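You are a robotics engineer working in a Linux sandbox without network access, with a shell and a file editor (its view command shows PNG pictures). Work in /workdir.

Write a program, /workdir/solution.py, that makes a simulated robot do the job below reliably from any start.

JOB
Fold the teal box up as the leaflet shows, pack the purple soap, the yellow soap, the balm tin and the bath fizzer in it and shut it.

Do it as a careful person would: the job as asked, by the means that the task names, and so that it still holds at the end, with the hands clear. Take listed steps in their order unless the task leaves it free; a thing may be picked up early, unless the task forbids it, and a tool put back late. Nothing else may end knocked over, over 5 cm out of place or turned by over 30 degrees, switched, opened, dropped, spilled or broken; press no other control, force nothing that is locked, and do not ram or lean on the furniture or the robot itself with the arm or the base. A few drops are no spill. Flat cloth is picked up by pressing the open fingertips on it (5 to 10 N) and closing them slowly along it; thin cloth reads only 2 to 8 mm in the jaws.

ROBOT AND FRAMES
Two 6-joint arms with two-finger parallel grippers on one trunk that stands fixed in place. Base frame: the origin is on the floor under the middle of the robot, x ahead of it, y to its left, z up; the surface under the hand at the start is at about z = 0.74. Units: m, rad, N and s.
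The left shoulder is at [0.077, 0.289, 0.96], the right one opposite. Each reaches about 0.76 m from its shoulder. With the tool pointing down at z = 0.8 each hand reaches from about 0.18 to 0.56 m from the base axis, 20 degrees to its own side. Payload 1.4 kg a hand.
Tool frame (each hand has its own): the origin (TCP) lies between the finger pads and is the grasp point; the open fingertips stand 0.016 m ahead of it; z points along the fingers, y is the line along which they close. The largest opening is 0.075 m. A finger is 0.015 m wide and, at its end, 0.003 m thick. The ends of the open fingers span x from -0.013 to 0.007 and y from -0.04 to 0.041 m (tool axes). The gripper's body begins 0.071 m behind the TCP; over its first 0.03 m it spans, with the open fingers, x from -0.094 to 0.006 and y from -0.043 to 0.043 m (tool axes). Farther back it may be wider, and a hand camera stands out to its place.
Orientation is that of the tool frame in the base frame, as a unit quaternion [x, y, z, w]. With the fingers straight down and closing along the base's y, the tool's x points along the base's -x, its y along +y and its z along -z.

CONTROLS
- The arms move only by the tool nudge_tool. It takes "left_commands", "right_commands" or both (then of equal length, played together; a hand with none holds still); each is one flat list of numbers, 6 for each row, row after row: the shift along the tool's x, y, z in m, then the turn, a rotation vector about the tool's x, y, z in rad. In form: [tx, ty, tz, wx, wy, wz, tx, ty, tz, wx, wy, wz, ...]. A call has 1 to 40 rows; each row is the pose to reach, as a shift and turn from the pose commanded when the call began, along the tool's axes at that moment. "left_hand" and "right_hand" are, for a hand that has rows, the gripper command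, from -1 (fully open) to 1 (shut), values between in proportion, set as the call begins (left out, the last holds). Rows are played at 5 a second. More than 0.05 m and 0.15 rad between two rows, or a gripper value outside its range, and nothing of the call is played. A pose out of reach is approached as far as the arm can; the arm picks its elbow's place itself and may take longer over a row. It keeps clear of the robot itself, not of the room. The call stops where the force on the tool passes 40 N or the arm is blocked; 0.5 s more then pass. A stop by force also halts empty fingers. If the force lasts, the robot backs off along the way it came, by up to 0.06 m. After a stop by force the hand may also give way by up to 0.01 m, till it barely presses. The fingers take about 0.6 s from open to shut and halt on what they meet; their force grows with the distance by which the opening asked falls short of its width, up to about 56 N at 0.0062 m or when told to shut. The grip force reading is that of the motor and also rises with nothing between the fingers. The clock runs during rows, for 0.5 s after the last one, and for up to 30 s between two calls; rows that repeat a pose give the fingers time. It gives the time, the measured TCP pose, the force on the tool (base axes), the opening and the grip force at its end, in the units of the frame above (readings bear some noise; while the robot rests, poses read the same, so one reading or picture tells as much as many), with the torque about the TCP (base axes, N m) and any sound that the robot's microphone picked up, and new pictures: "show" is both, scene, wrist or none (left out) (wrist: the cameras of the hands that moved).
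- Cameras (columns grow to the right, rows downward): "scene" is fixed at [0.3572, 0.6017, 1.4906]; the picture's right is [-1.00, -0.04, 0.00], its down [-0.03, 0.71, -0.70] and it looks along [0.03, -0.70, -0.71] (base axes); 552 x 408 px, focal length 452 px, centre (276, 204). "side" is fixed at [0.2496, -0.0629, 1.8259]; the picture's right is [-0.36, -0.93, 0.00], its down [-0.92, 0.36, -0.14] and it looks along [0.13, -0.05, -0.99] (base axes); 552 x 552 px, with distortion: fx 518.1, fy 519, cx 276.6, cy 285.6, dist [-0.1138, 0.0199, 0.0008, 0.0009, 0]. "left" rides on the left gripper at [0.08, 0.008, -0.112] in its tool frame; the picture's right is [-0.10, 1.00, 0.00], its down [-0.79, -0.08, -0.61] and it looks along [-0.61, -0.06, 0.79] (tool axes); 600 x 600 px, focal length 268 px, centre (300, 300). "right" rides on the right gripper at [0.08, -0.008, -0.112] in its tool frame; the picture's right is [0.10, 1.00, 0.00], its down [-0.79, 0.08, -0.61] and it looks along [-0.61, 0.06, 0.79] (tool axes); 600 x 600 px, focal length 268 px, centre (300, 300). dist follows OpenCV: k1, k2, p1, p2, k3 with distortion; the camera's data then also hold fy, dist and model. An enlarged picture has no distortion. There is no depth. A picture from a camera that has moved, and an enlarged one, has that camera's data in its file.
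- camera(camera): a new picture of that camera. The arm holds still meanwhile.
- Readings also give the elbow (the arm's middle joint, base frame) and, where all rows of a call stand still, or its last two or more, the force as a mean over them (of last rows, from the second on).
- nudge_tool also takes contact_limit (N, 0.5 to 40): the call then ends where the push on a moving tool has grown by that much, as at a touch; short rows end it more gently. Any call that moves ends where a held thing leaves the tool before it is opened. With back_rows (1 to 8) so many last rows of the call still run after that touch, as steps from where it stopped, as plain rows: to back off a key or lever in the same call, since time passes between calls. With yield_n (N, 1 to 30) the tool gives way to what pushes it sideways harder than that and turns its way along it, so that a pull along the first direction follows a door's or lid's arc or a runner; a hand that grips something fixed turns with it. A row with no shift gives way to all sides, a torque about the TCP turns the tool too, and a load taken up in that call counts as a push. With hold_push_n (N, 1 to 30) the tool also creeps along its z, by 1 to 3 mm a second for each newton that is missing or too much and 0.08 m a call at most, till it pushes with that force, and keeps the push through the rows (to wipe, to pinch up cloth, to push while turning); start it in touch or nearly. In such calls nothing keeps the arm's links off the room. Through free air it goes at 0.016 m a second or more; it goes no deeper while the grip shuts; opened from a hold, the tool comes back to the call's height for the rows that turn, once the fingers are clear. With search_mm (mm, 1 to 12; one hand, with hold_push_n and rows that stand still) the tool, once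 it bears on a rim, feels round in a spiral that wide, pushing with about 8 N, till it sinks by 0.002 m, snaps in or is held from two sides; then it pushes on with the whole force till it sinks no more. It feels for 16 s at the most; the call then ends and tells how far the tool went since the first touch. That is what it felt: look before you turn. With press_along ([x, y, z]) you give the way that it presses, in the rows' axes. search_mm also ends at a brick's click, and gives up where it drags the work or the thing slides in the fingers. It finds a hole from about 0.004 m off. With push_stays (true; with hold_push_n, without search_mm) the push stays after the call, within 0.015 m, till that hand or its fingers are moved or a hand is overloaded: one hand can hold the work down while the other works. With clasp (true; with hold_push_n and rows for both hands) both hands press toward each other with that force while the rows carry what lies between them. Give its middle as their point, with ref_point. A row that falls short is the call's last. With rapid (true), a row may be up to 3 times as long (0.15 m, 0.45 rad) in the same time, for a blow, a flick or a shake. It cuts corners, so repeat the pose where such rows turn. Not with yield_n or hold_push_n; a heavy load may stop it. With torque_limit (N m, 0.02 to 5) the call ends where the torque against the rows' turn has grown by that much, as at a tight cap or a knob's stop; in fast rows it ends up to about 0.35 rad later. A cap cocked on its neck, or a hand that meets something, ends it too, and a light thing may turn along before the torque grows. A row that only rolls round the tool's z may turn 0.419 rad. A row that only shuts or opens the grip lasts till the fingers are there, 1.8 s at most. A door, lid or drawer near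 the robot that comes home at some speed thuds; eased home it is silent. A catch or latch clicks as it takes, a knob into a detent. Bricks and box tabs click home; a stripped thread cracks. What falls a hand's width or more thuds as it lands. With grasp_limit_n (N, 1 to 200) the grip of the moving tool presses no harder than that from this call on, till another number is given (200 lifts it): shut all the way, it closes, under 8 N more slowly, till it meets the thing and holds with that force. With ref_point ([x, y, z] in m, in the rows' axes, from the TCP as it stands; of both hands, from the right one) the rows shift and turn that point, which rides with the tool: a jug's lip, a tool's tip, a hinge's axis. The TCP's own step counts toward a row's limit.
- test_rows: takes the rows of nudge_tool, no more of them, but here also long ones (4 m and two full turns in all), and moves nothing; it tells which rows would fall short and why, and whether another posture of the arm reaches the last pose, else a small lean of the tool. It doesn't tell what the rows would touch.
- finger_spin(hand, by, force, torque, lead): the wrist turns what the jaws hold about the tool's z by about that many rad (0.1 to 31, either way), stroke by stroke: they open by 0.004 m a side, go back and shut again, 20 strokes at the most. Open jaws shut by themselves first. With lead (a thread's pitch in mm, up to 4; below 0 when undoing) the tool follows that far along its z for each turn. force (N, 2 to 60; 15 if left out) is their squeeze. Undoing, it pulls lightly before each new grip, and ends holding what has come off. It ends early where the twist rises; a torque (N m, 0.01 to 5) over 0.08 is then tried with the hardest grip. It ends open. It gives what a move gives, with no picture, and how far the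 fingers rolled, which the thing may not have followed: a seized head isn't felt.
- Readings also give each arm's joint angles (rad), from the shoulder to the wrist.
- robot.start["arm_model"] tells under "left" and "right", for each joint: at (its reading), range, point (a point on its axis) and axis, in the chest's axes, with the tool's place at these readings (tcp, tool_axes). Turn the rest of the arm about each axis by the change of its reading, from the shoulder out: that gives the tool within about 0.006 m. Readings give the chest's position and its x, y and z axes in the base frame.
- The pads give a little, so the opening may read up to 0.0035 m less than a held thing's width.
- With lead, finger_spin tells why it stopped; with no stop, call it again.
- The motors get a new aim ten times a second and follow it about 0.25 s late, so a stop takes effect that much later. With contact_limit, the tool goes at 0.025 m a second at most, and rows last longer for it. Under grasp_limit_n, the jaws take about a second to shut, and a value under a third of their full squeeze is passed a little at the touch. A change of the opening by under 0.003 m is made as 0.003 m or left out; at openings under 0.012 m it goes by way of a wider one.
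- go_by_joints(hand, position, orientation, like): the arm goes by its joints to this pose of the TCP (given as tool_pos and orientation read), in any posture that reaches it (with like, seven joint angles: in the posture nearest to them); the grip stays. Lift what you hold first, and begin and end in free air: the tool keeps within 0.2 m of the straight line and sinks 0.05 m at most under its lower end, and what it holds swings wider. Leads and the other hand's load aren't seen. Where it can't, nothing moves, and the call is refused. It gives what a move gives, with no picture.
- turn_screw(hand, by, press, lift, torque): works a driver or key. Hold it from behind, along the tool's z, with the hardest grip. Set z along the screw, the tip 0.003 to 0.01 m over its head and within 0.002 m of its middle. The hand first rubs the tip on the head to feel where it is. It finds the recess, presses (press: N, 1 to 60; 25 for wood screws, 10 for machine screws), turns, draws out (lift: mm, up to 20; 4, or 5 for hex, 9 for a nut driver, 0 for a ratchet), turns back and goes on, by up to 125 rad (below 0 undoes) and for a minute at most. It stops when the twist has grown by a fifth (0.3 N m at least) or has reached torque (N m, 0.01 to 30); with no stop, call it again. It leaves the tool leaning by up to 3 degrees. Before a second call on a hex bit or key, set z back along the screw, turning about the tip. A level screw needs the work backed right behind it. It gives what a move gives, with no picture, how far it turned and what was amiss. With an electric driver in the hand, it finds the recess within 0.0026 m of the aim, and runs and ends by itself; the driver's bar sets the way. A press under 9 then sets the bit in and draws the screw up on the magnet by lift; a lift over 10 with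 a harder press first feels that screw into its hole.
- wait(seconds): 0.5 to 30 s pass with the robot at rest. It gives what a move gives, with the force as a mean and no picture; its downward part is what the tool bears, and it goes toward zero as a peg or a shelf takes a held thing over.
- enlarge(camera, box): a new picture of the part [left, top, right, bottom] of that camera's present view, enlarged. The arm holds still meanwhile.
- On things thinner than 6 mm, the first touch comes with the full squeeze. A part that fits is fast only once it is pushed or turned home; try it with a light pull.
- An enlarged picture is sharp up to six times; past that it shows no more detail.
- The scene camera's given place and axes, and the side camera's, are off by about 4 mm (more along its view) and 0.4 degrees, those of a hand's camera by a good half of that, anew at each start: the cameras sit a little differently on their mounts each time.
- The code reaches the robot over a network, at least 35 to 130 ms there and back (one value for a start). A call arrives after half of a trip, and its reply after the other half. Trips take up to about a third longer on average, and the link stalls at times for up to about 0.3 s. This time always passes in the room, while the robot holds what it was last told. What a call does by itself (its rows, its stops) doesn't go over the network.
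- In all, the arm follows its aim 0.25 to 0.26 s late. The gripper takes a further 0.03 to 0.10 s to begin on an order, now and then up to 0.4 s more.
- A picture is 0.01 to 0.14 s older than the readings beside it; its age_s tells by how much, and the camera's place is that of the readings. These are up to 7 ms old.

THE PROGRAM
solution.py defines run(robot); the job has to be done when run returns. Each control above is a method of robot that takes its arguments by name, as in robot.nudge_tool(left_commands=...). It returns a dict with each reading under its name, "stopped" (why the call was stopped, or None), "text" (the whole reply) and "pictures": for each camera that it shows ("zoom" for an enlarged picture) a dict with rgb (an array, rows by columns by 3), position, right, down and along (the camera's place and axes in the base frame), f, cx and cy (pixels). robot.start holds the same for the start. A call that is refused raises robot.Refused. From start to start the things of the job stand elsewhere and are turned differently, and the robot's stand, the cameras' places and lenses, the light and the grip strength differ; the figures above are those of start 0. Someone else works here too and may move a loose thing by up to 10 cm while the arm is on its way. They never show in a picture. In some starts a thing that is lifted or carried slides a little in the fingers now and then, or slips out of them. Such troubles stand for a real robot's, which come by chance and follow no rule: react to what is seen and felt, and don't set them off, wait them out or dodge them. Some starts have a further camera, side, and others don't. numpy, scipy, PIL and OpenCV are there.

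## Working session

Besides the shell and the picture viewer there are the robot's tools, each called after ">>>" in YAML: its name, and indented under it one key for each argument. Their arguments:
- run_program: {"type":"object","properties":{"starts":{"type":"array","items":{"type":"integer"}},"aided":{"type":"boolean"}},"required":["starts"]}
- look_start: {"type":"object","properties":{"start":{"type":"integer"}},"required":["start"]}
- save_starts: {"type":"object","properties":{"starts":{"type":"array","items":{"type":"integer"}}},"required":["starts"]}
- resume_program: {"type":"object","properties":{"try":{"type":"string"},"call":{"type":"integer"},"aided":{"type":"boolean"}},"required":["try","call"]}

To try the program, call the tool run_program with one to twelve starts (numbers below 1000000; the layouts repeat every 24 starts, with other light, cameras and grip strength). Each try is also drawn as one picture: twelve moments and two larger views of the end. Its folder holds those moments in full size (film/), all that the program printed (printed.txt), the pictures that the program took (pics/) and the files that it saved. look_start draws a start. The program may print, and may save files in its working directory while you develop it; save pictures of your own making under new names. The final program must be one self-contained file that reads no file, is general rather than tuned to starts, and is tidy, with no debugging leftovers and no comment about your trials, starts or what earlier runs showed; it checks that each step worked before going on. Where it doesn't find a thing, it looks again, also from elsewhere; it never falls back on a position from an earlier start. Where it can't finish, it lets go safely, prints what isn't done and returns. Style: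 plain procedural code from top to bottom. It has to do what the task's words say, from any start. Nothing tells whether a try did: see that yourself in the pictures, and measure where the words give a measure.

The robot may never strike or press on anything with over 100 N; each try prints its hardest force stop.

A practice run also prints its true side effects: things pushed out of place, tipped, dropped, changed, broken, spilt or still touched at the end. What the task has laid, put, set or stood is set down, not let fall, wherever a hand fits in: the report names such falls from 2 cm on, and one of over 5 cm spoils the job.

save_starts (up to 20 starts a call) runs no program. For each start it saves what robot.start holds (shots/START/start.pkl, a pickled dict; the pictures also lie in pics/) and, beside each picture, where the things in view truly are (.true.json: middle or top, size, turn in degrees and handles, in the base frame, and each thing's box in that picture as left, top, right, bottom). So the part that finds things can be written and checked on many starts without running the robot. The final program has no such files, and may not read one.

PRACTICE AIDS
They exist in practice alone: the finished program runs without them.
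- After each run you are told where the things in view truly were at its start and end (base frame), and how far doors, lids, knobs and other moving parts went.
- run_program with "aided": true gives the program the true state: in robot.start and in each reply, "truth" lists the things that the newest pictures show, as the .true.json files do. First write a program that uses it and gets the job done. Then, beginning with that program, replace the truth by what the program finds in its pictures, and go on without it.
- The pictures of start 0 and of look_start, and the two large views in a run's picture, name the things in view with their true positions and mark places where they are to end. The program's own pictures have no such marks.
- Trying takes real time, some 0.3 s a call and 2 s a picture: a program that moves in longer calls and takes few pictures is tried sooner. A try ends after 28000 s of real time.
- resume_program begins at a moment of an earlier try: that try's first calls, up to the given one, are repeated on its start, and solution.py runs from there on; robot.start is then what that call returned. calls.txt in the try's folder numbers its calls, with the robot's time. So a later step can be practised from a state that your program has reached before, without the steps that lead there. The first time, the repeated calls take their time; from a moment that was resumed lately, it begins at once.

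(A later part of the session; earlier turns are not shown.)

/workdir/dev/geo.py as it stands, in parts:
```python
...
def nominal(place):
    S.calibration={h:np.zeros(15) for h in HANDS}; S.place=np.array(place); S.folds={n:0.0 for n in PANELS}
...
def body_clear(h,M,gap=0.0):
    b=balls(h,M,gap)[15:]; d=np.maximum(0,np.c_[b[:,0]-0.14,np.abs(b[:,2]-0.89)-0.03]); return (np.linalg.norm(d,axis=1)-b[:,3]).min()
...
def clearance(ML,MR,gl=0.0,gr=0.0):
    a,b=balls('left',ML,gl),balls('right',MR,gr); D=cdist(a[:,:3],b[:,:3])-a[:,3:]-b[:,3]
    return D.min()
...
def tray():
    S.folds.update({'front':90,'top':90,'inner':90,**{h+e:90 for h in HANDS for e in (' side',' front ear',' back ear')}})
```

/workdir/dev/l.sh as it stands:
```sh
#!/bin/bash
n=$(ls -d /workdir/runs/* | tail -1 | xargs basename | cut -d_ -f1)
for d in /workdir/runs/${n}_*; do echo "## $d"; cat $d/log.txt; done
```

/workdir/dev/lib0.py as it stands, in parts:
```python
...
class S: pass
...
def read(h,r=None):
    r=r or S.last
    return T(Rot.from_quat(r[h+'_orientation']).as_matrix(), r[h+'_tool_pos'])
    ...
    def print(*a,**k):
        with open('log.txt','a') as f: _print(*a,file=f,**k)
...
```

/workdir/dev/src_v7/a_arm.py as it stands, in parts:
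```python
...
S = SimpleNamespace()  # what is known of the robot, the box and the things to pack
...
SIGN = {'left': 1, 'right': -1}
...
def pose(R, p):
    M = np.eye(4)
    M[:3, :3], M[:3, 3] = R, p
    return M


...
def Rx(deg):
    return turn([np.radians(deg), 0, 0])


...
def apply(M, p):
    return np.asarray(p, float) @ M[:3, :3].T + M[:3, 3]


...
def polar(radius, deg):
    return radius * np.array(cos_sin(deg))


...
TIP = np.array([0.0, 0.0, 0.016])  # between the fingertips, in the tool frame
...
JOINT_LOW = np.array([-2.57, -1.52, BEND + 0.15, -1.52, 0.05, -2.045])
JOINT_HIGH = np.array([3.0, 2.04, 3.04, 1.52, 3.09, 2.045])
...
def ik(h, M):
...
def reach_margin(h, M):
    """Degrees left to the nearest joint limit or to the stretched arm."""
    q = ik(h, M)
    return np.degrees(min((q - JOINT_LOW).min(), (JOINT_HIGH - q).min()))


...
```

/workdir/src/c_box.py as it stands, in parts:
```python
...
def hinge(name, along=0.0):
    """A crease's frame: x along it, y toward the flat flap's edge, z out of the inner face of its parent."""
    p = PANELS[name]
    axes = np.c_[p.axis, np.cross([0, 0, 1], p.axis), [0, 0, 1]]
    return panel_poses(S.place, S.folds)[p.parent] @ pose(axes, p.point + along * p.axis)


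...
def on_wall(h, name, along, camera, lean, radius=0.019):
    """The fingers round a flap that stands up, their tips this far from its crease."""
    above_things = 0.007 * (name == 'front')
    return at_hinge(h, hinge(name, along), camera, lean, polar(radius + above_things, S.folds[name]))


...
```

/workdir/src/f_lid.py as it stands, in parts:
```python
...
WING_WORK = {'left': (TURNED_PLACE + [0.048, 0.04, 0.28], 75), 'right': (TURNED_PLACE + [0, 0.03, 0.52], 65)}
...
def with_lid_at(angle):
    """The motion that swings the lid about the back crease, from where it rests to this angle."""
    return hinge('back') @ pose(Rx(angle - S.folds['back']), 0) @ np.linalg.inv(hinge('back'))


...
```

```bash
cd /workdir && cat /tmp/new1.py; sed -n 1,140p src/b_see.py
```

```text
WING_PLACE = TURNED_PLACE + [0.025, 0.04, 0.31]
def hold_box():
    wall = ('right', 'front', 0.02, 180, -2)
    grip_wall(30, *wall)
    move({'right': pressing('right', on_wall(*wall), [0, 0, -6])})
def fold_back():
    hold, gap = spot(0.066, 0.012, TURNED @ Rx(10) @ Rz(-12) @ DOWN), 0.02
    def under(y, z, force=(0, 0)):
        return at_hinge('left', hinge('tuck'), 180, 55, (y, z), gap / 2 + 0.003, force)
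    def swung(angle, pull=0):
        return behind(np.interp(angle, [5, 55, 95], [55, 32, 14]), polar(0.197, angle), polar(pull, angle + 14))
    move({'left': under(0.048, 0.06), 'right': pin('right', hold, 0.06)}, {'left': gap, 'right': SHUT}, by_joints=True)
    move({'left': [under(0.048, 0.012), under(0.047, 0), under(0.045, 0, (0, -1.5))],
          'right': [pin('right', hold, 0.012), pin('right', hold), pin('right', hold, 0, 24)]}, step=0.015)
    move({'left': [under(0.028, 0, (-1.5, -1)), under(0.015, 0.008, (-1.5, 0.5))]}, step=0.01, linger=1)
    move({'left': swung(5)}, {'left': SHUT}, linger=4, grasp_limit_n=28)
    move({'left': [swung(angle, pull) for angle, pull in ((10, 3), (18, 8), (30, 10), (42, 10), (55, 7))]}, step=0.012)
    LOG('lifted', jaws('left'), TRUE('right', *LID), felt('left').round(1))
    move({'left': [swung(45, 2), swung(25)]}, step=0.02)
    move({'right': [pin('right', hold), pin('right', hold, 0.07)]}, step=0.02)
    hold_box()
    def pushed(angle):
        return at_hinge('left', hinge('back'), 180, np.interp(angle, [5, 55, 100], [55, 32, 14]), polar(0.19, angle), 0.018)
    move({'left': [pushed(angle) for angle in (25, 40, 55, 70, 85, 102)]}, {'left': 0.036}, step=0.02, grasp_limit_n=200)
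    pause(3)
    LOG('up', jaws('left'), TRUE('right', *LID), felt('left').round(1)); ALL('up')
    move({'left': [pushed(angle) for angle in (85, 70, 55, 40)]}, step=0.025)
    move({'left': shifted(aimed('left'), -0.05 * aimed('left')[:3, 2])})
    S.folds.update(back=50, lid=4, tuck=15)
    ALL('back'); LOG(jaws('right'), S.reply['right_finger_force'])
    T = box_frame(WING_PLACE) @ np.linalg.inv(box_frame())
    move({'left': pose(DOWN, (0.30, 0.25, 0.99))}, by_joints=True)
    move({'right': T @ on_wall('right', 'front', 0.02, 180, -2)}, step=0.02, linger=1)
    S.place = WING_PLACE
    move({'right': pressing('right', aimed('right'), [0, 0, -6])})
    LOG(locate(take_views(), ['back']), S.place, S.folds['back']); ALL('placed')
    CHECK('back')

def at_wing(side, roll, place, raised=None, clear=0.0, steep=None):
    F, B = hinge(side + ' wing', SIGN[side] * 0.234), hinge('back')
    def swing(angle):
        return B @ pose(Rx(angle - S.folds['back'] - S.folds['lid']), 0) @ np.linalg.inv(B) @ F
    R = swing(steep or raised)[:3, :3] @ Rx(roll) @ np.c_[[0, -1, 0], [0, 0, SIGN[side]], [-SIGN[side], 0, 0]]
    return pose(R, apply(swing(raised) if raised else F, [0, *place]) - R @ (TIP + [0, 0, clear]))
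W=('back wall','lid','left wing','right wing','box')
def roll_wing(side, up):
    name=side+' wing'; r=0.02
    move({'left': at_wing(side, 20, (r, 0), None, 0.045, up)}, {'left': 0.034}, by_joints=True)
    move({'left': at_wing(side, 20, (r, 0), None, 0, up)}, step=0.02)
    SNAP('in'+side, ('left',))
    move({'left': [at_wing(side, 20, polar(r, 20), a, 0, up) for a in (60, up)]}, step=0.02)
    move({}, {'left': SHUT}, linger=3, grasp_limit_n=200)
    LOG('grip', jaws('left'), TRUE('left', *W), felt('left').round(1))
    for a in (50, 80, 110, 130, 150):
        move({'left': [at_wing(side, b, polar(r, b), up) for b in (a - 10, a)]}, step=0.02)
        LOG(a, jaws('left'), TRUE('right', *W), felt('left').round(1))
    SNAP('far'+side, ('left','right'))
    move({'left': [at_wing(side, b, polar(r, b), up) for b in (130, 110, 85)] + [at_wing(side, 85, polar(r, 85), up - 12, 0, up)]}, step=0.025)
    move({}, {'left': 0.016}, linger=2)
    move({'left': at_wing(side, 85, polar(r, 85), up - 12, 0.05, up)})
    ALL('rolled')


# ---------------------------------------------------------------- the box as a model
# Box frame: origin in the middle of the base, on the card's middle plane; x toward the lid, y to the left.

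HALF = 0.00135  # half the card's thickness


def mirrored(points):
    return points + [(x, -y) for x, y in points[::-1]]


def panel(parent, point, axis, corners):
    """A panel of the flat blank (given in mm) with points along the edges of both its faces."""
    p = np.array(corners) / 1000
    if np.sum(p[:, 0] * np.roll(p[:, 1], -1) - p[:, 1] * np.roll(p[:, 0], -1)) < 0:
        p = p[::-1]
    rim, along = [], []
    for a, b in zip(p, np.roll(p, -1, 0)):
        length = np.linalg.norm(b - a)
        count = max(1, round(length / 0.005))
        for z in (HALF, -HALF):
            rim += [[*(a + (b - a) * (i + 0.5) / count), z] for i in range(count)]
            along += [[*((b - a) / length), 0]] * count
    grid = np.mgrid[-0.17:0.3:0.014, -0.133:0.135:0.014].reshape(2, -1).T
    face = [[*g, 0] for g in grid if cv2.pointPolygonTest(np.float32(p * 1000), tuple(g * 1000), False) > 0]
    return SimpleNamespace(parent=parent, point=np.array([*point, 0]) / 1000, axis=np.array([*axis, 0.0]),
                           corners=p, rim=np.array(rim), along=np.array(along), face=np.array(face).reshape(-1, 3))


def blank():
    panels = {
        'base': panel(None, (0, 0), (1, 0), mirrored([(-76.5, 91.5), (76.5, 91.5)])),
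        'front': panel('base', (-76.5, 0), (0, 1), mirrored([(-119.5, 92.5), (-76.5, 92.5)])),
        'top': panel('front', (-119.5, 0), (0, 1), mirrored([(-126.5, 92.5), (-119.5, 92.5)])),
        'inner': panel('top', (-126.5, 0), (0, 1), mirrored(
            [(-167.5, 34), (-170.5, 34), (-170.5, 66.5), (-167.5, 66.5), (-167.5, 85.5), (-126.5, 88.5)])),
        'back': panel('base', (76.5, 0), (0, -1), mirrored([(76.5, 91.5), (120.5, 91.5)])),
        'lid': panel('back', (120.5, 0), (0, -1), mirrored([(120.5, 88), (263.5, 88)])),
        'tuck': panel('lid', (263.5, 0), (0, -1), mirrored([(263.5, 82), (298.6, 70.5)]))}
    wall = [(-74.4, 91.5), (74.4, 91.5), (74.4, 134.4), (-74.4, 134.4)]
    wing = [(126.5, 88), (127.5, 94), (132, 101), (142.5, 109), (164, 122), (243.6, 122), (257, 88)]
    for h, s in SIGN.items():
        panels[h + ' side'] = panel('base', (0, 91.5 * s), (s, 0), [(x, s * y) for x, y in wall])
        for name, end, tip in ((' front ear', -1, 129.2), (' back ear', 1, 124)):
            ear = [(73.3, 95), (tip, 95), (tip, 122), (tip - 20.4, 132.6), (73.3, 132.6)]
            panels[h + name] = panel(h + ' side', (73.3 * end, 0), (0, -end), [(end * x, s * y) for x, y in ear])
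        panels[h + ' wing'] = panel('lid', (0, 88 * s), (s, 0), [(x, s * y) for x, y in wing])
    return panels


PANELS = blank()


def box_frame(place=None):
    x, y, yaw = S.place if place is None else place
    return pose(turn([0, 0, yaw]), [x, y, TABLE + HALF])


def panel_poses(place, folds):
    poses = {'base': box_frame(place)}
    for name, p in PANELS.items():
        if p.parent:
            R = turn(p.axis * np.radians(folds.get(name, 0)))
            poses[name] = poses[p.parent] @ pose(R, p.point - R @ p.point)
    return poses


# ---------------------------------------------------------------- pictures

GRIPPER = np.s_[380:, 105:525]  # the part of a hand camera's picture that shows the gripper's body


def make_view(h, picture):
    """A hand camera's picture, colour-balanced on the card and sorted into card, background and the rest."""
    rgb = cv2.GaussianBlur(picture['rgb'].astype(np.float32), (0, 0), 0.7)
    total = rgb.sum(2) + 12
    card = ((rgb[..., 1] - rgb[..., 0]) / total > 0.12) & ((rgb[..., 2] - rgb[..., 0]) / total > 0.08)
    if h not in S.balance and card.sum() > 3000:
        S.balance[h] = np.float32([40, 80, 74] / np.median(rgb[card], 0))
    rgb *= S.balance.get(h, 1)
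    red, green, blue = cv2.split(rgb)
    total = red + green + blue + 12
    teal = np.minimum(green - red, 1.3 * (blue - red)) / total
    clear = (teal < 0.03) & ((((red - blue) / total > 0.125) & (total > 100)) | (total > 260))
    clear[GRIPPER] = False
    given = pose(np.c_[picture['right'], picture['down'], picture['along']], picture['position'])
    return SimpleNamespace(hand=h, rgb=rgb, red=red, teal=teal, clear=np.float32(clear),
                           vote=np.float32(teal > 0.1) - clear, f=picture['f'],
                           centre=np.array([picture['cx'], picture['cy']]), q=link_joints(h),
                           mount=np.linalg.inv(reading(h)) @ given, error=np.zeros(6))


def take_views(hands=HANDS):
    return [make_view(h, S.robot.camera(camera=h)['pictures'][h]) for h in hands]


def camera_pose(view, calibration=None):
    c = S.calibration[view.hand] if calibration is None else calibration
    return nudged(true_pose(view.hand, view.q, c) @ pose(turn(c[12:]), c[9:12]) @ view.mount, view.error)


def nudged(C, e):
    return pose(turn(e[3:]) @ C[:3, :3], C[:3, 3] + e[:3])


def project(view, C, points):
    d = (points - C[:3, 3]) @ C[:3, :3]
    return d[..., :2] / np.maximum(d[..., 2:], 0.001) * view.f + view.centre


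def lookup(image, uv):
    u, v = np.float32(uv[..., 0] - 0.5), np.float32(uv[..., 1] - 0.5)
    return cv2.remap(image, u, v, cv2.INTER_LINEAR, borderMode=cv2.BORDER_CONSTANT)


def in_front(corners, near=0.02):
    """The part of a polygon, in camera axes, that lies in front of the camera."""
    if corners[:, 2].min() >= near:
        return corners
    kept = []
    for a, b in zip(corners, np.roll(corners, -1, 0)):
        if a[2] >= near:
            kept.append(a)
        if (a[2] >= near) != (b[2] >= near):
            kept.append(a + (b - a) * (near - a[2]) / (b[2] - a[2]))
    return np.array(kept)


def silhouette(view, C, poses):
    mask = np.zeros(view.red.shape, np.uint8)
    inverse = np.linalg.inv(C)
    for name, M in poses.items():
        A = inverse @ M
        for z in (HALF, -HALF):
            d = in_front(PANELS[name].corners @ A[:3, :2].T + z * A[:3, 2] + A[:3, 3])
            if len(d) > 2:
                uv = d[:, :2] / d[:, 2:] * view.f + view.centre - 0.5
                cv2.fillPoly(mask, [np.int32(np.round(uv * 16))], 1, shift=4)
    return mask
```

```bash
cd /workdir && cat dev/harness.py; dev/l.sh | sed -E 's/ (fw|iw|wt|[lr][fb]e|[lr]s)=[-0-9.]+//g' | cut -c1-260 | head -40; ls runs | tail -5; ls runs/171_start146/pics | tail -30
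```

```text
import pickle, os, traceback, re
USUAL='.*joints allow.*'
np.set_printoptions(precision=4, suppress=True, linewidth=200)
def LOG(*a):
    with open('log.txt','a') as f: print('%.0f'%S.reply['t'],*[round(float(x),3) if isinstance(x,(float,np.floating)) else x for x in a],file=f)
class Spy:
    def __init__(s,r,n=0): s.r=r; s.n=n; s.start=r.start; s.Refused=r.Refused; s.truth={}; s.take(r.start)
    def take(s,r):
        if 'truth' in r: s.fresh={('tuck' if 'flap' in t['name'] else t['name'].replace('teal box ','').replace('teal ','').replace('lid wing','wing')):t for t in r['truth']}; s.truth.update(s.fresh)
    def __getattr__(s,k):
        def f(**kw):
            r=getattr(s.r,k)(**kw); s.n+=1; s.take(r)
            if k in('nudge_tool','wait'):
                if r['stopped'] or 'out of reach' in r['text']:
                    LOG('!!STOP',s.n,r['stopped'],[l[-110:] for l in r['text'].split('\n') if 'reach' in l]); S.stops=getattr(S,'stops',0)+1
                    if S.stops>getattr(S,'max_stops',8): raise RuntimeError('stops')
                for l in r['text'].split('\n'):
                    if l.strip() and not re.match(r'(t|(left|right)_[a-z_ ]+|chest \w+):',l) and not re.fullmatch(USUAL,l.strip()): LOG('!!',s.n,l[:260])
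            return r
        return f
def TRUE(cam,*names):
    if not S.robot.truth: return None
    S.robot.camera(camera=cam); f=S.robot.fresh
    return ' '.join('%s=%s'%(''.join(w[0] for w in n.split()) if ' ' in n else n,f[n].get('now',f[n].get('centre')) if n in f else '?') for n in names)
def ALL(tag=''):
    if not S.robot.truth: return
    t={}
    for c in ('left','right','scene'): S.robot.camera(camera=c); t.update(S.robot.fresh)
    LOG(tag,' '.join('%s=%s'%(''.join(w[0] for w in n.split()) if ' ' in n else n,v['now']) for n,v in sorted(t.items()) if 'now' in v and abs(v['now'])>0.5),[t['box'][k] for k in('centre','yaw','tilt')] if 'box' in t else '')
def SNAP(tag,cams=('scene',),half=90,at=(0,0,0.04)):
    for c in cams:
        if c in HANDS: im=S.robot.camera(camera=c)['pictures'][c]['rgb']
        else:
            p=S.robot.start['pictures'].get(c) or S.fixed.get(c)
            if p is None: continue
            d=apply(box_frame(),at)-p['position']; z=d@p['along']; u,v=p['cx']+p['f']*(d@p['right'])/z,p['cy']+p['f']*(d@p['down'])/z
            im=S.robot.enlarge(camera=c,box=[int(max(0,u-half)),int(max(0,v-half*.74)),int(min(552,u+half)),int(min(408 if c=='scene' else 552,v+half*.74))])['pictures']['zoom']['rgb']
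        S.snaps=getattr(S,'snaps',0)+1
        cv2.imwrite('snap%02d_%s_%s.png'%(S.snaps,tag,c[:2]),im[...,::-1])
def CHECK(name):
    pickle.dump(({k:v for k,v in vars(S).items() if k not in('robot','reply','snaps')},S.robot.n,S.robot.truth),open('ck_'+name+'.pkl','wb')); LOG('== checkpoint',name,'call',S.robot.n)
def START(robot,ck=None):
    begin(Spy(robot)); S.fixed={c:{k:v for k,v in p.items() if k!='rgb'} for c,p in robot.start['pictures'].items()}
    if ck:
        d,n,t=pickle.load(open('/workdir/runs/'+ck+'.pkl','rb')); vars(S).update(d); S.robot.n=n; S.robot.truth={**t,**S.robot.truth}
_run = run
def run(robot):
    try: main(robot)
    except Exception: LOG(traceback.format_exc()[-900:])
def ZOOM(h,tag,point,half=30):
    p=S.robot.camera(camera=h)['pictures'][h]; d=apply(reading(h),point)-p['position']; z=d@p['along']; u,v=p['cx']+p['f']*(d@p['right'])/z,p['cy']+p['f']*(d@p['down'])/z
    im=S.robot.enlarge(camera=h,box=[int(u-half),int(v-half),int(u+half),int(v+half)])['pictures']['zoom']['rgb']
    S.snaps=getattr(S,'snaps',0)+1; cv2.imwrite('snap%02d_%s.png'%(S.snaps,tag),im[...,::-1])
_play = play_rows
def play_rows(rows, gap, options):
    for h, r in rows.items():
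        q = np.array(r); over = np.maximum(JOINT_LOW - q, q - JOINT_HIGH).max(0)
        if over.max() > -0.02: LOG('!!LIMIT', h, 'joint', int(over.argmax()) + 1, round(float(np.degrees(over.max())), 1), 'call', S.robot.n + 1, traceback.extract_stack()[-3].name)
    _play(rows, gap, options)
_locate = locate
def locate(views, hinges=()):
    import copy
    before = copy.deepcopy({k: v for k, v in vars(S).items() if k not in ('robot', 'reply')})
    raw = copy.deepcopy(views)
    ok = _locate(views, hinges)
    a = agreement(views) if ok else 0
    if not ok or a < 0.975 or sum(v.matches for v in views) < 80:
        LOG('!!LOOK', ok, a, [v.matches for v in views], 'call', S.robot.n)
        if not ok: pickle.dump((before, raw, hinges), open('look%d.pkl' % S.robot.n, 'wb'))
    return ok

FRONT = ('front wall', 'wall top', 'inner wall')
LID = ('back wall', 'lid', 'tuck', 'left wing', 'right wing')
def TELL(tag):
    LOG(tag, jaws('right'), TRUE('right', *FRONT, 'left side', 'right side', 'left front ear', 'right front ear'), in_hinge('right', hinge('front'), -jaws('right') / 2 - 0.002), felt('right').round(1))
def TELL_LID(tag):
    LOG(tag, TRUE('left', 'back wall', 'lid', 'tuck'), in_hinge('right', hinge('front'), 0.017), felt('right').round(1))
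def AUTO(robot):
    import glob
    r=robot.start; best=[]
    for f in glob.glob('/workdir/runs/*/log.txt'):
        if int(f.split('/')[-2][:3])<91: continue
        for l in open(f):
            w=l.split()
            if '== checkpoint' in l and abs(float(w[0])-r['t'])<2:
                ck=f.split('/')[-2]+'/ck_'+w[3]; d=pickle.load(open('/workdir/runs/'+ck+'.pkl','rb'))[0]
                best.append((np.linalg.norm(d['at']-np.r_[r['left_tool_pos'],r['right_tool_pos']]) if 'at' in d else 1e-3+sum(np.linalg.norm(d['command'][h][:3,3]-r[h+'_tool_pos']) for h in HANDS),ck))
    START(robot,min(best)[1]); LOG('## from',sorted(best)[:3])
_CHECK=CHECK
def CHECK(name):
    S.at=np.r_[S.reply['left_tool_pos'],S.reply['right_tool_pos']]; _CHECK(name)
_spot_things = spot_things
def DUMP(views, tag=''):
    if not S.robot.truth: return
    for v in views:
        S.dumps = getattr(S, 'dumps', 0) + 1
        pickle.dump(dict(rgb=np.float16(v.rgb), C=camera_pose(v), f=v.f, centre=v.centre, hand=v.hand, tag=tag, balance=S.balance,
                         truth={n: S.robot.truth[n] for n in list(THINGS) + ['box'] if n in S.robot.truth}), open('view%03d.pkl' % S.dumps, 'wb'))
def spot_things(views, *a):
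    DUMP(views)
    return _spot_things(views, *a)

_views_from = views_from
def views_from(*a):
    v = _views_from(*a)
    for h in HANDS:
        d = np.linalg.inv(aimed(h)) @ where(h); e = 1000*np.linalg.norm(d[:3,3]), np.degrees(np.linalg.norm(rotvec(d[:3,:3])))
        if e[0] > 5: LOG('!!DRIFT', h, round(e[0],1), round(e[1],1))
    return v
## /workdir/runs/171_start146
588 ## from [(np.float64(0.0005099019513592659), '163_start146/ck_packed'), (np.float64(0.01174606317027113), '152_start110/ck_lock_front'), (np.float64(0.18669587569092153), '140_start45/ck_packed')]
589 found [ 0.3685 -0.0601  1.5977] {'tuck': -1}
597 squeezed tuck 0.065 14.8 [ 0.0368 -0.003 ]
598 rolled 0.06 11.0 tuck=44.5
603 creased tuck=17.4
605 found [ 0.3684 -0.0693  1.5986] {'tuck': 17}
606 found [ 0.3682 -0.0698  1.598 ] {'tuck': 18, 'back': 0}
614 under [0.1985 0.0093] [0.4 0.1 1.2]
616 gripped 0.002
620 lifted 0.002 bw=47.4 lid=11.4 tuck=3.3 lw=? rw=? [-0.4  2.9  6.7]
633 found [ 0.3695 -0.066   1.5981] {'back': 21}
633 back bw=17.4 lid=4.1 tuck=17.1 [[0.368, -0.067, 0.741], 2.0, 0]
635 found [ 0.3695 -0.0661  1.5981] {'back': 21}
648 up bw=81.9 lid=12.2 tuck=-8.6 lw=0.1 rw=0.1 box=[0.369, -0.076, 0.741] [-0.0062  0.0876] [ 0.3 -1.2  0.2]
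657 found [ 0.3696 -0.0733  1.5879] {'back': 39}
657 stood bw=37.3 lid=4.6 tuck=-8.6 [[0.369, -0.075, 0.741], 1.0, 0]
657 == checkpoint back call 444
659 found [ 0.369  -0.0731  1.59  ] {'back': 39, 'left wing': 7}
666 gripped 0.009
669 held [ 0.4143 -0.0172  1.8719] 38.666
669 held bw=36.5 tuck=-8.6 [[0.416, -0.021, 0.741], 17.0, 0]
681 gripped 0.0 bw=? lid=4.4 tuck=-8.6 lw=0.1 rw=?
709 rolled 0.0 bw=? lid=4.4 tuck=-8.6 lw=0.1 rw=? [-0.  -0.2 -0. ] [-0.2 -0.1 -0. ]
722 found [ 0.4162 -0.0211  1.8606] {'back': 38, 'left wing': 3}
722 wing bw=36.5 lid=4.4 tuck=-8.6 [[0.416, -0.021, 0.741], 17.0, 0]
722 !!FAILED fold_wing ['left'] the left wing does not stay in
728 found [ 0.4159 -0.0213  1.8591] {'back': 38, 'left wing': 3}
736 gripped 0.009
739 held [ 0.4164 -0.0163  1.8702] 37.177
739 held bw=35.8 tuck=-8.6 [[0.418, -0.019, 0.741], 17.0, 0]
751 gripped 0.0 bw=35.8 lid=4.0 tuck=? lw=0.1 rw=?
779 rolled 0.0 bw=? lid=4.0 tuck=-8.6 lw=0.1 rw=? [ 0.1 -0.3 -0.5] [-0.2  0.1 -0.5]
792 found [ 0.4175 -0.0189  1.8577] {'back': 37, 'left wing': 5}
792 wing bw=35.8 lid=4.0 tuck=-8.6 [[0.418, -0.019, 0.741], 17.0, 0]
792 !!FAILED fold_wing ['left'] the left wing does not stay in
799 found [ 0.4176 -0.0198  1.8562] {'back': 37, 'left wing': 4}
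806 gripped 0.009
810 held [ 0.416  -0.0173  1.8664] 36.471
810 held bw=35.4 tuck=-8.6 [[0.417, -0.02, 0.741], 17.0, 0]
167_start146
168_start146
169_start146
170_start146
171_start146
613_scene.json
613_scene.png
621_left.json
621_left.png
622_right.json
622_right.png
630_left.json
630_left.png
631_right.json
631_right.png
632_left.json
632_left.png
633_right.json
633_right.png
634_scene.json
634_scene.png
639_right.json
639_right.png
642_right.json
642_right.png
650_left.json
650_left.png
651_right.json
651_right.png
652_left.json
652_left.png
653_right.json
653_right.png
654_scene.json
654_scene.png
```

```bash
cd /workdir && cat dev/src_v7/f_lid.py | sed -n 1,140p; cat dev/geo.py
```

```text
# ---------------------------------------------------------------- the lid

# For each flap of the lid: where the box has to lie; the flap's width, the place along its crease and the direction of the
# left hand's camera, for creasing and for folding; where the right hand holds the lid, how far and how long the flap is
# folded; and the least angle at which it must stay. The wings have to pass the sides by themselves; the tuck keeps some spring.
LID_FLAPS = {
    'right wing': SimpleNamespace(place=TURNED_PLACE + [-0.003, 0, 0], crease=(0.034, -0.2, 90), edge=(0.034, -0.21, 270),
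                                  fold=(spot(0.15, 0.055, TURNED @ Rx(28) @ Rz(120) @ DOWN), 166, 5), least=86),
    'left wing': SimpleNamespace(place=TURNED_PLACE + [0.014, -0.005, 0], crease=(0.034, 0.22, 90), edge=(0.034, 0.22, 90),
                                 fold=(spot(0.155, -0.053, TURNED @ Rx(28) @ Rz(30) @ DOWN), 166, 5), least=86),
    'tuck': SimpleNamespace(place=TURNED_PLACE + [0.008, 0, 0], crease=(0.035, 0, 180), edge=(0.035, 0, 180),
                            fold=(spot(0.165, 0, TURNED @ Rx(25) @ DOWN), 114, 0.5), least=45)}
TUCK_GAP = 0.034  # the right hand's opening while it works on the lid


def fold_flap(name):
    flap = LID_FLAPS[name]
    place_box(flap.place, 0.016, name, about=0.2)
    if S.folds[name] < 10:
        crease(name, *flap.crease)
        place_box(flap.place, 0.016, name, about=0.2)
    move({'right': aside('right'), 'left': pose(Rz(flap.edge[2] - 180) @ DOWN, (0.38, 0.18, 0.9))}, {'left': 0.026}, by_joints=True)
    fold_over('left', name, *flap.edge, *flap.fold)
    move({'right': aside('right')}, by_joints=True)
    if S.folds[name] < flap.least:
        raise Failed(f'the {name} does not stay in')


def crease_back():
    """Lift the lid by its tuck to break the back wall's crease. A pull keeps the lid's own crease straight."""
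    place_box(TURNED_PLACE, 0.02, 'tuck', 'back', 'lid')
    if S.folds['back'] > 13:
        return
    hold = spot(0.066, 0.012, TURNED @ Rx(10) @ Rz(-12) @ DOWN)
    move({'right': pin('right', hold, 0.06)}, {'right': SHUT}, by_joints=True)
    grip_wall(28, 'left', 'tuck', 0, 180, 35)
    S.folds.update(back=0, lid=0)
    F, grip = hinge('back'), on_wall('left', 'tuck', 0, 180, 35)

    def swung(angle, pull=0):
        tip = apply(F @ pose(Rx(angle), 0) @ np.linalg.inv(F), apply(grip, TIP))
        R = turn(np.radians(0.65 * angle) * F[:3, 0]) @ grip[:3, :3]
        return pressing('left', pose(R, tip - R @ TIP), F[:3, :3] @ [0, *polar(pull, angle + 14)])

    move({'right': [pin('right', hold, 0.012), pin('right', hold), pin('right', hold, 0, 24)]}, step=0.015)
    move({'left': [swung(angle, pull) for angle, pull in ((8, 3), (18, 8), (30, 10), (42, 10), (55, 7))]}, step=0.012)
    LOG('lifted', TRUE('left', *LID), felt('left').round(1))
    pause(2.5)
    move({'left': [swung(45, 2), swung(30), swung(18)]}, step=0.02)
    move({'right': [pin('right', hold), pin('right', hold, 0.07)]}, step=0.015)
    move({}, {'left': 0.05}, linger=2, grasp_limit_n=200)
    move({'left': shifted(aimed('left'), [0, 0, 0.06])})
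    S.folds.update(back=18, tuck=50)
    find_box('back', 'lid')
    ALL('back')
    if S.folds['back'] < 13:
        raise Failed('the back wall could not be creased')


def behind(lean, place, force=(0, 0)):
    """The left hand's aim at the back crease of the turned box."""
    return at_hinge('left', hinge('back'), 180, lean, place, 0, force)


def push_lid_over():
    """Lift the lid that lies back, and the back wall with it, and push on until the lid's crease gives."""
    move({'left': [behind(lean, (y, z), (-n, 0)) for lean, y, z, n in (
        (60, 0.125, 0.05, 0), (60, 0.09, 0.075, 0.5), (58, 0.05, 0.087, 1), (52, 0.02, 0.088, 1.2),
        (45, -0.005, 0.086, 1.5))]}, step=0.013)
    push_along('left', [behind(lean, (y, z)) for lean, y, z in (
        (40, -0.018, 0.082), (36, -0.028, 0.078), (36, -0.038, 0.075), (36, -0.046, 0.072))], 8)
    move({'left': behind(36, (in_hinge('left', hinge('back'))[0] - 0.002, 0.069), (-0.5, -2))}, step=0.01)


def push_back_wall():
    """Under a lid that is creased already, push on the wall itself; else the wings would come down on the ears."""
    move({'left': [behind(lean, (y, z), (-n, 0)) for lean, y, z, n in (
        (60, 0.06, 0.02, 0), (50, 0.025, 0.031, 0.5), (45, 0.008, 0.037, 1.5), (40, 0, 0.038, 3))]}, step=0.013, linger=1)
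    move({'left': [behind(36, (-0.004, 0.05), (-2.5, 0)), behind(36, (-0.012, 0.052), (-1, -2))]}, step=0.008, linger=1)


def raise_lid():
    """Get under the lid and stand the back wall up, with the right hand as a stop in front."""
    move({'left': behind(45, (0.23, 0.13)), 'right': front(35, (0.008, 0.07))}, {h: SHUT for h in HANDS}, by_joints=True)
    move({'left': [behind(60, place) for place in ((0.235, 0.03), (0.2, 0.012), (0.16, 0.015))],
          'right': [front(35, (0.008, 0.012)), front(35, (0.008, 0)), front(35, (0.008, 0), force=(0, -20))]}, step=0.02)
    if S.folds['back'] + S.folds['lid'] > 70:
        push_back_wall()
    else:
        push_lid_over()
    move({'right': [front(35, (0.008, 0.002)), front(25, (0.035, 0.02)), front(15, (0.035, 0.07))]}, step=0.02)
    move({'right': front(15, (0.04, 0.13))}, {'right': TUCK_GAP})
    S.folds.update(back=90, lid=55, tuck=50)
    look('right', 'lid')
    LOG('raised', S.place, S.folds['lid'], TRUE('left', *LID), in_hinge('left', hinge('back')), felt('left').round(1))
    if not 25 < S.folds['lid'] < 75:
        raise Failed('the lid does not lean over the box')


def tuck_in():
    """With the left hand as a stop behind the box, lead the tuck in behind the inner wall."""
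    def on_tuck(tilt, slope, clear=0.0, force=0.0):
        """The outer fingertip on the tuck, the lid `tilt` degrees above level and the tuck `slope` degrees below."""
        corner = [-0.153, 0.044 + clear] + polar(0.143, tilt)
        lean = np.degrees(np.arcsin((polar(0.023, tilt + slope)[1] + HALF) / (TUCK_GAP + 0.002))) - tilt + 9
        return front(lean, corner + polar(0.023, -slope) + polar(HALF, 90 - slope), TUCK_GAP / 2, (-force, 0))

    move({'right': [on_tuck(32, 22, 0.06), on_tuck(46, 8, 0.02), on_tuck(46, 8, 0.004)]}, step=0.02)
    move({'right': [on_tuck(40, 16), on_tuck(33, 27), on_tuck(26, 42, 0, 0.5)]}, step=0.01)
    TELL_LID('taken')
    move({'left': [behind(30, (0, 0.075)), behind(20, (0.025, 0.055)), behind(10, (0.02, 0.012)), behind(8, (0.006, 0.008))]},
         step=0.015)
    settle({'left': behind(8, (0.006, 0.008))})
    move({'left': [behind(8, (0.006, 0)), behind(8, (0.006, 0), (0, -20))]}, step=0.012)
    for tilt, slope in ((25, 52), (25, 66), (23, 80), (20, 88), (17, 92), (14, 94)):
        push_along('right', [on_tuck(tilt, slope, 0, 1)], 5.5, 0.008)
        TELL_LID((tilt, slope))
        if np.linalg.norm(felt('right')[:2]) > 8:
            raise Failed('the tuck does not give')
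    gap = TUCK_GAP + 0.006
    move({'right': [front(lean, (y, 0.051), gap / 2, (-n, -1)) for lean, y, n in ((26, -0.017, 3), (16, -0.012, 1.5), (6, -0.006, 0))]},
         {'right': gap}, step=0.01, linger=1)
    TELL_LID('handed')
    press_lid()
    move({'left': [behind(8, (0.009, 0.002)), behind(8, (0.03, 0.03)), behind(15, (0.09, 0.1))]}, step=0.015)


def on_lid(height):
    """The right hand's inner fingertip over the lid's front edge."""
    return leading(jaws('right'), 12, (-0.026, height))


def press_lid():
    """Press the lid's front edge down, and keep it there while its creases settle. Tells whether it went all the way."""
    move({'right': on_lid(0.051)}, step=0.008)
    push_along('right', [on_lid(z) for z in (0.047, 0.045, 0.043, 0.043)], 10, 0.005)
    TELL_LID('down')
    down = np.linalg.norm(felt('right')) < 8
import sys, pickle, glob
exec(''.join(open(f).read() for f in sorted(glob.glob('/workdir/src/*.py'))))
np.set_printoptions(precision=4, suppress=True, linewidth=200)
from scipy.spatial.distance import cdist
def LOG(*a): pass
S.hardest=27
def nominal(place):
    S.calibration={h:np.zeros(15) for h in HANDS}; S.place=np.array(place); S.folds={n:0.0 for n in PANELS}
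def seg(a,b,r,n=6): return [(*(np.array(a)+t*(np.array(b)-np.array(a))),r) for t in np.linspace(0,1,n)]
_HB={}
def hand_balls(M,gap=0.0):
    if gap not in _HB:
        L=[]
        for y in (-0.038,0,0.038):
            for z in (-0.076,-0.1): L+=seg((-0.089,y,z),(0.001,y,z),0.006,5)
        L+=seg((-0.044,0,-0.125),(-0.044,0,-0.2),0.034,4)
        L+=seg((0,0,-0.1),(0.08,0,-0.118),0.008,5)+[(0.085,0,-0.118,0.018)]
        for s in (1,-1):
            L+=seg((0.004,s*(gap/2+0.001),0.014),(0.002,s*(gap/2+0.022),-0.066),0.003,7)+seg((-0.003,s*(gap/2+0.001),0.014),(-0.088,s*(gap/2+0.022),-0.066),0.003,9)
            L+=seg((0.002,s*(gap/2+0.022),-0.066),(-0.088,s*(gap/2+0.022),-0.066),0.004,5)
        _HB[gap]=np.array(L)
    L=_HB[gap].copy(); L[:,:3]=apply(M,L[:,:3]); return L
def body_clear(h,M,gap=0.0):
    b=balls(h,M,gap)[15:]; d=np.maximum(0,np.c_[b[:,0]-0.14,np.abs(b[:,2]-0.89)-0.03]); return (np.linalg.norm(d,axis=1)-b[:,3]).min()
def balls(h,M,gap=0.0):
    q=ik(h,M); s=SIGN[h]; A=turn([0,0,-s*q[0]]); o=np.array([0.06,0.3*s,0.96])
    a=[q[1],q[1]+q[2]-BEND,q[1]+q[2]+q[3]]; d=[A@[np.sin(t),0,np.cos(t)] for t in a]
    p0=o+A@[0.02,0,0]; p1=p0+UPPER*d[0]; p2=p1+FORE*d[1]; p3=p2+WRIST*d[2]
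    fwd=A@[-np.cos(a[2]),0,np.sin(a[2])]; lat=A@[0,1,0]
    L=seg(p0,p1,0.04)+seg(p1,p2,0.035,9)+seg(p2-0.02*lat,p2+0.02*lat,0.036,3)+seg(p3,p3+0.075*fwd,0.034,4)+seg(p2,p3+0.04*fwd,0.025,4)
    return np.r_[np.array(L),hand_balls(M,gap)]
def clearance(ML,MR,gl=0.0,gr=0.0):
    a,b=balls('left',ML,gl),balls('right',MR,gr); D=cdist(a[:,:3],b[:,:3])-a[:,3:]-b[:,3]
    return D.min()
def wall_clear(M,gap=0.0,names=('front','inner','left side','right side','left back ear','right back ear')):
    P=panel_poses(S.place,S.folds); pts=np.concatenate([apply(P[n],PANELS[n].rim) for n in names]); b=hand_balls(M,gap)
    return (cdist(pts,b[:,:3])-b[:,3]).min()
def tray():
    S.folds.update({'front':90,'top':90,'inner':90,**{h+e:90 for h in HANDS for e in (' side',' front ear',' back ear')}})
```

```bash
cd /workdir && ls runs/171_start146/pics/*.png | head -40 | xargs -n1 basename | tr '\n' ' '; sed -n 444,480p runs/171_start146/calls.txt | cut -c1-100; cat dev/sheet.py; ls runs/169_start146
```

```text
438_right.png 440_left.png 441_right.png 444_left.png 449_left.png 453_left.png 455_left.png 456_right.png 458_left.png 459_right.png 466_right.png 473_left.png 474_right.png 475_left.png 476_right.png 477_scene.png 479_left.png 480_right.png 485_left.png 489_left.png 490_right.png 491_left.png 492_right.png 493_scene.png 495_left.png 496_right.png 504_left.png 505_right.png 506_left.png 507_right.png 508_scene.png 514_right.png 518_right.png 525_left.png 526_right.png 527_left.png 528_right.png 529_scene.png 537_left.png 538_right.png 444 657.9 s camera
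445 658.8 s nudge_tool
446 658.9 s camera
447 659.0 s camera
448 660.6 s nudge_tool
449 662.0 s nudge_tool
450 663.3 s nudge_tool
451 665.7 s nudge_tool
452 667.9 s nudge_tool
453 668.6 s nudge_tool
454 669.4 s nudge_tool
455 669.5 s camera
456 669.5 s camera
457 669.7 s camera
458 669.8 s camera
459 669.9 s camera
460 675.5 s nudge_tool
461 676.6 s nudge_tool
462 678.4 s nudge_tool
463 679.4 s nudge_tool
464 680.9 s nudge_tool
465 681.0 s camera
466 688.4 s nudge_tool
467 709.0 s wait
468 709.0 s camera
469 713.0 s nudge_tool
470 714.8 s nudge_tool
471 715.8 s nudge_tool
472 716.9 s nudge_tool
473 718.1 s nudge_tool
474 721.5 s nudge_tool
475 721.5 s camera
476 721.6 s camera
477 721.9 s camera
478 722.0 s camera
479 722.0 s camera
480 722.8 s nudge_tool
import sys,cv2,numpy as np
# sheet.py out cols size gain files...
out,cols,size,gain=sys.argv[1],int(sys.argv[2]),int(sys.argv[3]),float(sys.argv[4]); fs=sys.argv[5:]
ims=[]
for f in fs:
    im=cv2.imread(f); h,w=im.shape[:2]; im=cv2.resize(im,(size,int(size*h/w)),interpolation=cv2.INTER_AREA)
    im=(255*(im/255.)**(1/gain)).astype(np.uint8)
    cv2.putText(im,f.split('/')[-1][:-4],(4,14),0,0.5,(0,255,255),1); ims.append(im)
H=max(i.shape[0] for i in ims); rows=(len(ims)+cols-1)//cols
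W=np.zeros((rows*H,cols*size,3),np.uint8)
for i,im in enumerate(ims): W[i//cols*H:i//cols*H+im.shape[0],i%cols*size:(i%cols+1)*size]=im
cv2.imwrite(out,W)
calls.txt
ck_back.pkl
ck_rolled.pkl
film
film.png
log.txt
pics
printed.txt
snap01_inleft_le.png
snap02_farleft_le.png
snap03_farleft_ri.png
snap04_inright_le.png
snap05_farright_le.png
snap06_farright_ri.png
solution.py
```

```bash
cd /workdir && python3 dev/sheet.py /tmp/s.png 3 480 1.6 runs/171_start146/pics/466_right.png runs/169_start146/snap0[1-5]*.png; cat runs/169_start146/log.txt | sed -E 's/ (fw|iw|wt|[lr][fb]e|[lr]s)=[-0-9.]+//g' | cut -c1-200
```

```text
607 ## from [(np.float64(0.00022360679774995434), '167_start146/ck_tuck'), (np.float64(0.1961795096333967), '140_start44/ck_packed'), (np.float64(0.1992151349672007), '140_start41/ck_packed')]
621 lifted 0.002 bw=46.7 lid=11.6 tuck=0.6 lw=? rw=? [-0.3  2.5  7.3]
631 gripped 0.009
639 up 0.036 bw=? lid=14.8 tuck=16.0 lw=0.1 rw=0.1 [ 0.  -0.4 -0.3]
639 up lid=14.8 tuck=16.0 [[0.369, -0.066, 0.741], 2.0, 0]
643 back bw=41.7 lid=4.6 tuck=15.9 [[0.369, -0.066, 0.741], 2.0, 0]
643 0.009 32.5
648 True [ 0.394  -0.017   1.8908] 42.929
648 placed bw=41.3 tuck=15.9 [[0.39, -0.02, 0.741], 18.0, 0]
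648 == checkpoint back call 444
659 grip 0.002 bw=? lid=11.6 lw=20.0 rw=? box=[0.39, -0.019, 0.741] [-0.3 -0.   0.4]
661 50 0.002 bw=? lid=10.6 lw=49.2 rw=? box=[0.39, -0.019, 0.741] [ 0.1 -0.1  0. ]
664 80 0.002 bw=? lid=10.0 lw=79.7 rw=? box=[0.39, -0.019, 0.741] [ 0.3 -0.1  0.6]
666 110 0.002 bw=? lid=9.7 lw=109.3 rw=? box=[0.39, -0.019, 0.741] [ 0.3 -0.   0.9]
668 130 0.002 bw=? lid=9.0 lw=129.0 rw=? box=[0.39, -0.019, 0.741] [ 0.4 -0.   1.2]
670 150 0.003 bw=? lid=8.2 lw=140.2 rw=? box=[0.389, -0.021, 0.742] [ 0.5 -0.1  2.8]
677 rolled lw=75.4 lid=4.0 tuck=-2.8 [[0.39, -0.019, 0.741], 18.0, 0]
685 grip 0.002 bw=? lid=7.2 lw=? rw=18.5 box=[0.39, -0.019, 0.741] [ 0.2 -0.2 -0.1]
687 50 0.002 bw=? lid=10.2 lw=? rw=48.1 box=[0.39, -0.019, 0.741] [ 0.3  0.  -0.1]
690 80 0.002 bw=? lid=10.3 lw=? rw=78.2 box=[0.39, -0.019, 0.741] [ 0.5  0.2 -0.2]
692 110 0.002 bw=? lid=9.8 lw=? rw=108.2 box=[0.39, -0.018, 0.741] [ 0.3  0.3 -0.2]
694 130 0.002 bw=? lid=9.6 lw=? rw=128.5 box=[0.391, -0.018, 0.741] [ 0.5  0.  -0.4]
696 150 0.002 bw=? lid=9.5 lw=? rw=147.4 box=[0.391, -0.017, 0.741] [0.3 0.2 0. ]
702 rolled lid=4.2 rw=76.5 tuck=-2.8 [[0.391, -0.017, 0.741], 17.0, 0]
702 == checkpoint rolled call 492
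```

View /tmp/s.png

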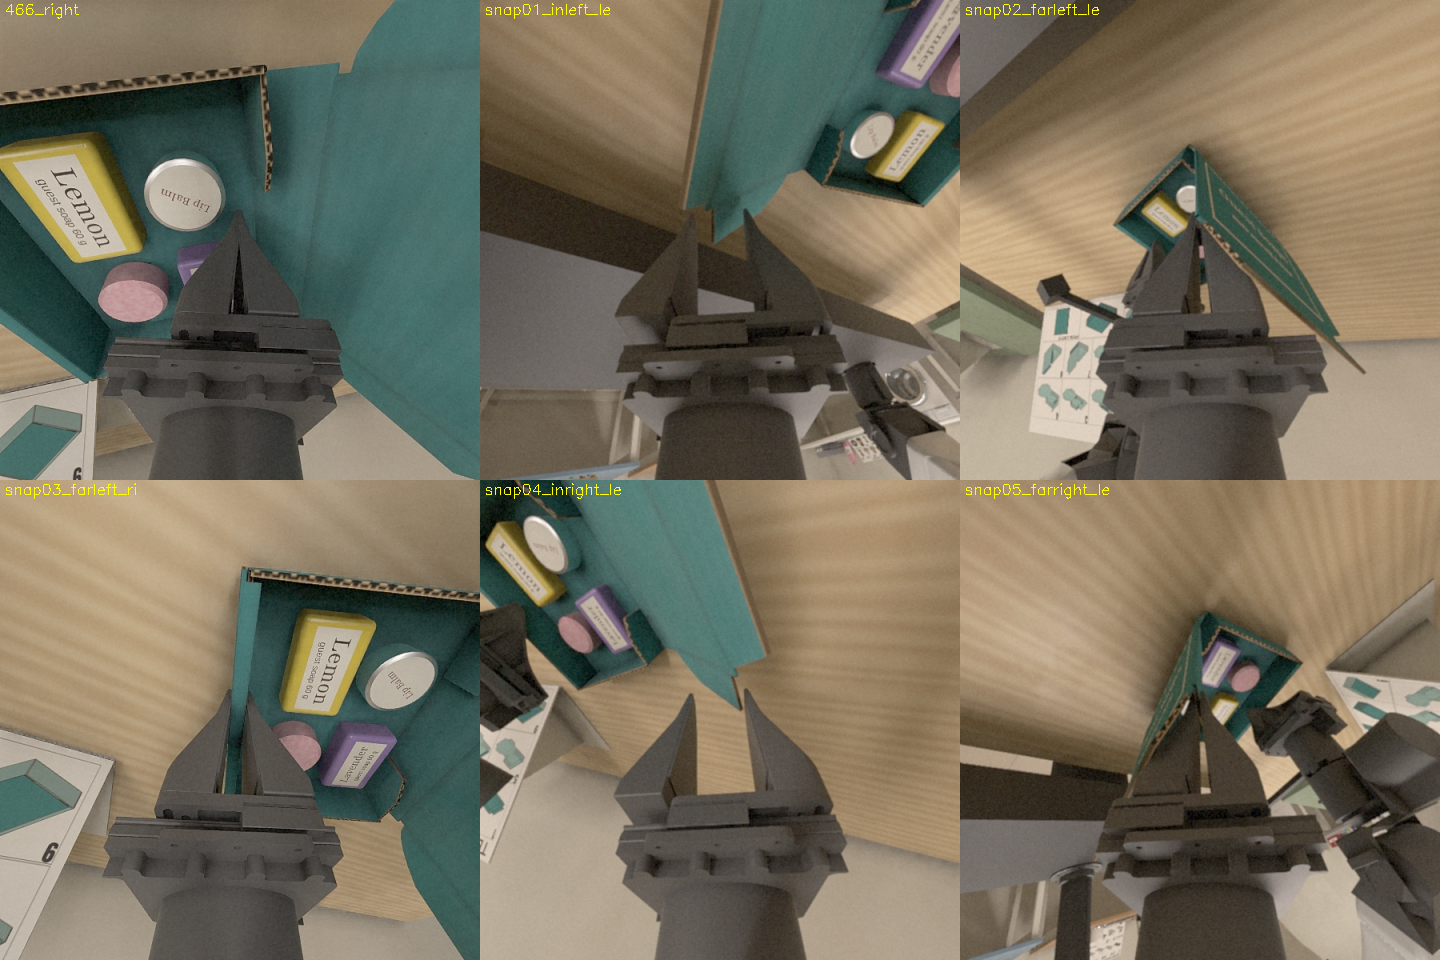

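```bash
cd /workdir && cat > dev/w5.py <<'EOF'
exec(open('/workdir/dev/geo.py').read())
for side,(place,up) in WING_WORK.items():
    nominal(place); tray(); S.folds.update(back=42)
    F=hinge(side+' wing',SIGN[side]*0.234); along_crease = np.c_[[0, -1, 0], [0, 0, SIGN[side]], [-SIGN[side], 0, 0]]
    MR=on_wall('right', 'front', 0.03, 180, -2)
    def on(roll,tool,lid,r=0.027,angle=None,clear=0):
        R=(with_lid_at(tool)@F)[:3,:3]@Rx(roll)@along_crease
        return pose(R, apply(with_lid_at(lid)@F,[SIGN[side]*clear,*polar(r,roll if angle is None else angle)])-R@TIP)
    print(side)
    for tool in (42,50,58,66,75):
        print(tool,[(roll,[int(reach_margin('left',on(roll,tool,42,0.02,0,c))) for c in (0.04,-0.006)]) for roll in (0,10,20)], np.degrees(ik('left',on(0,tool,42,0.02,0,0.04))).round())
    for roll in (0,10,22,60,100,140,160,170):
        M=on(roll,up,up); print(' roll',roll,int(reach_margin('left',M)),np.degrees(ik('left',M)).round(),round(1000*clearance(M,MR)),round(1000*body_clear('left',M)))
print(np.degrees(JOINT_LOW).round(),np.degrees(JOINT_HIGH).round())
EOF
python3 dev/w5.py
```

```text
left
42 [(0, [-31, -14]), (10, [-18, -3]), (20, [-6, 3])] [   6.  -40.  167.   31.   47. -148.]
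50 [(0, [-25, -12]), (10, [-12, 0]), (20, [0, 9])] [  15.  -40.  162.   34.   56. -142.]
58 [(0, [-19, -9]), (10, [-7, 1]), (20, [3, 12])] [  22.  -37.  158.   38.   65. -137.]
66 [(0, [-14, -6]), (10, [-3, 4]), (20, [7, 14])] [  29.  -32.  152.   41.   73. -132.]
75 [(0, [-9, -3]), (10, [1, 7]), (20, [12, 17])] [  36.  -24.  146.   46.   81. -127.]
 roll 0 5 [  52.   -5.  127.   43.   84. -111.] 128 54
 roll 10 16 [  53.   -2.  124.   44.   85. -101.] 117 60
 roll 22 28 [ 53.   0. 121.  45.  85. -88.] 103 68
 roll 60 39 [ 50.   9. 109.  48.  84. -53.] 68 114
 roll 100 36 [ 44.  15. 101.  51.  82. -20.] 55 134
 roll 140 36 [ 36.  17. 100.  51.  81.  13.] 56 116
 roll 160 37 [ 32.  16. 103.  50.  80.  29.] 79 115
 roll 170 37 [ 30.  15. 105.  49.  80.  37.] 94 117
right
42 [(0, [38, 36]), (10, [38, 36]), (20, [38, 36])] [-13.   6. 136.  20.  45.  24.]
50 [(0, [41, 40]), (10, [42, 41]), (20, [42, 41])] [-10.   5. 132.  27.  53.  26.]
58 [(0, [46, 45]), (10, [46, 46]), (20, [47, 46])] [ -6.   5. 128.  33.  61.  28.]
66 [(0, [48, 50]), (10, [48, 51]), (20, [48, 52])] [ -2.   6. 123.  39.  69.  30.]
75 [(0, [41, 49]), (10, [41, 48]), (20, [41, 48])] [  3.   9. 117.  45.  77.  33.]
 roll 0 49 [  9.  14. 112.  38.  71.  42.] 176 158
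 roll 10 48 [ 11.  15. 109.  39.  71.  33.] 172 153
 roll 22 47 [ 13.  16. 107.  39.  72.  23.] 164 148
 roll 60 46 [ 20.  15. 105.  40.  74.  -7.] 117 151
 roll 100 48 [ 27.   9. 111.  38.  77. -41.] 94 179
 roll 140 41 [ 32.   1. 123.  34.  78. -76.] 97 145
 roll 160 21 [ 32.  -3. 129.  32.  79. -96.] 125 113
 roll 170 10 [  32.   -5.  132.   31.   78. -106.] 140 102
[-147.  -87.   22.  -87.    3. -117.] [172. 117. 174.  87. 177. 117.]
```

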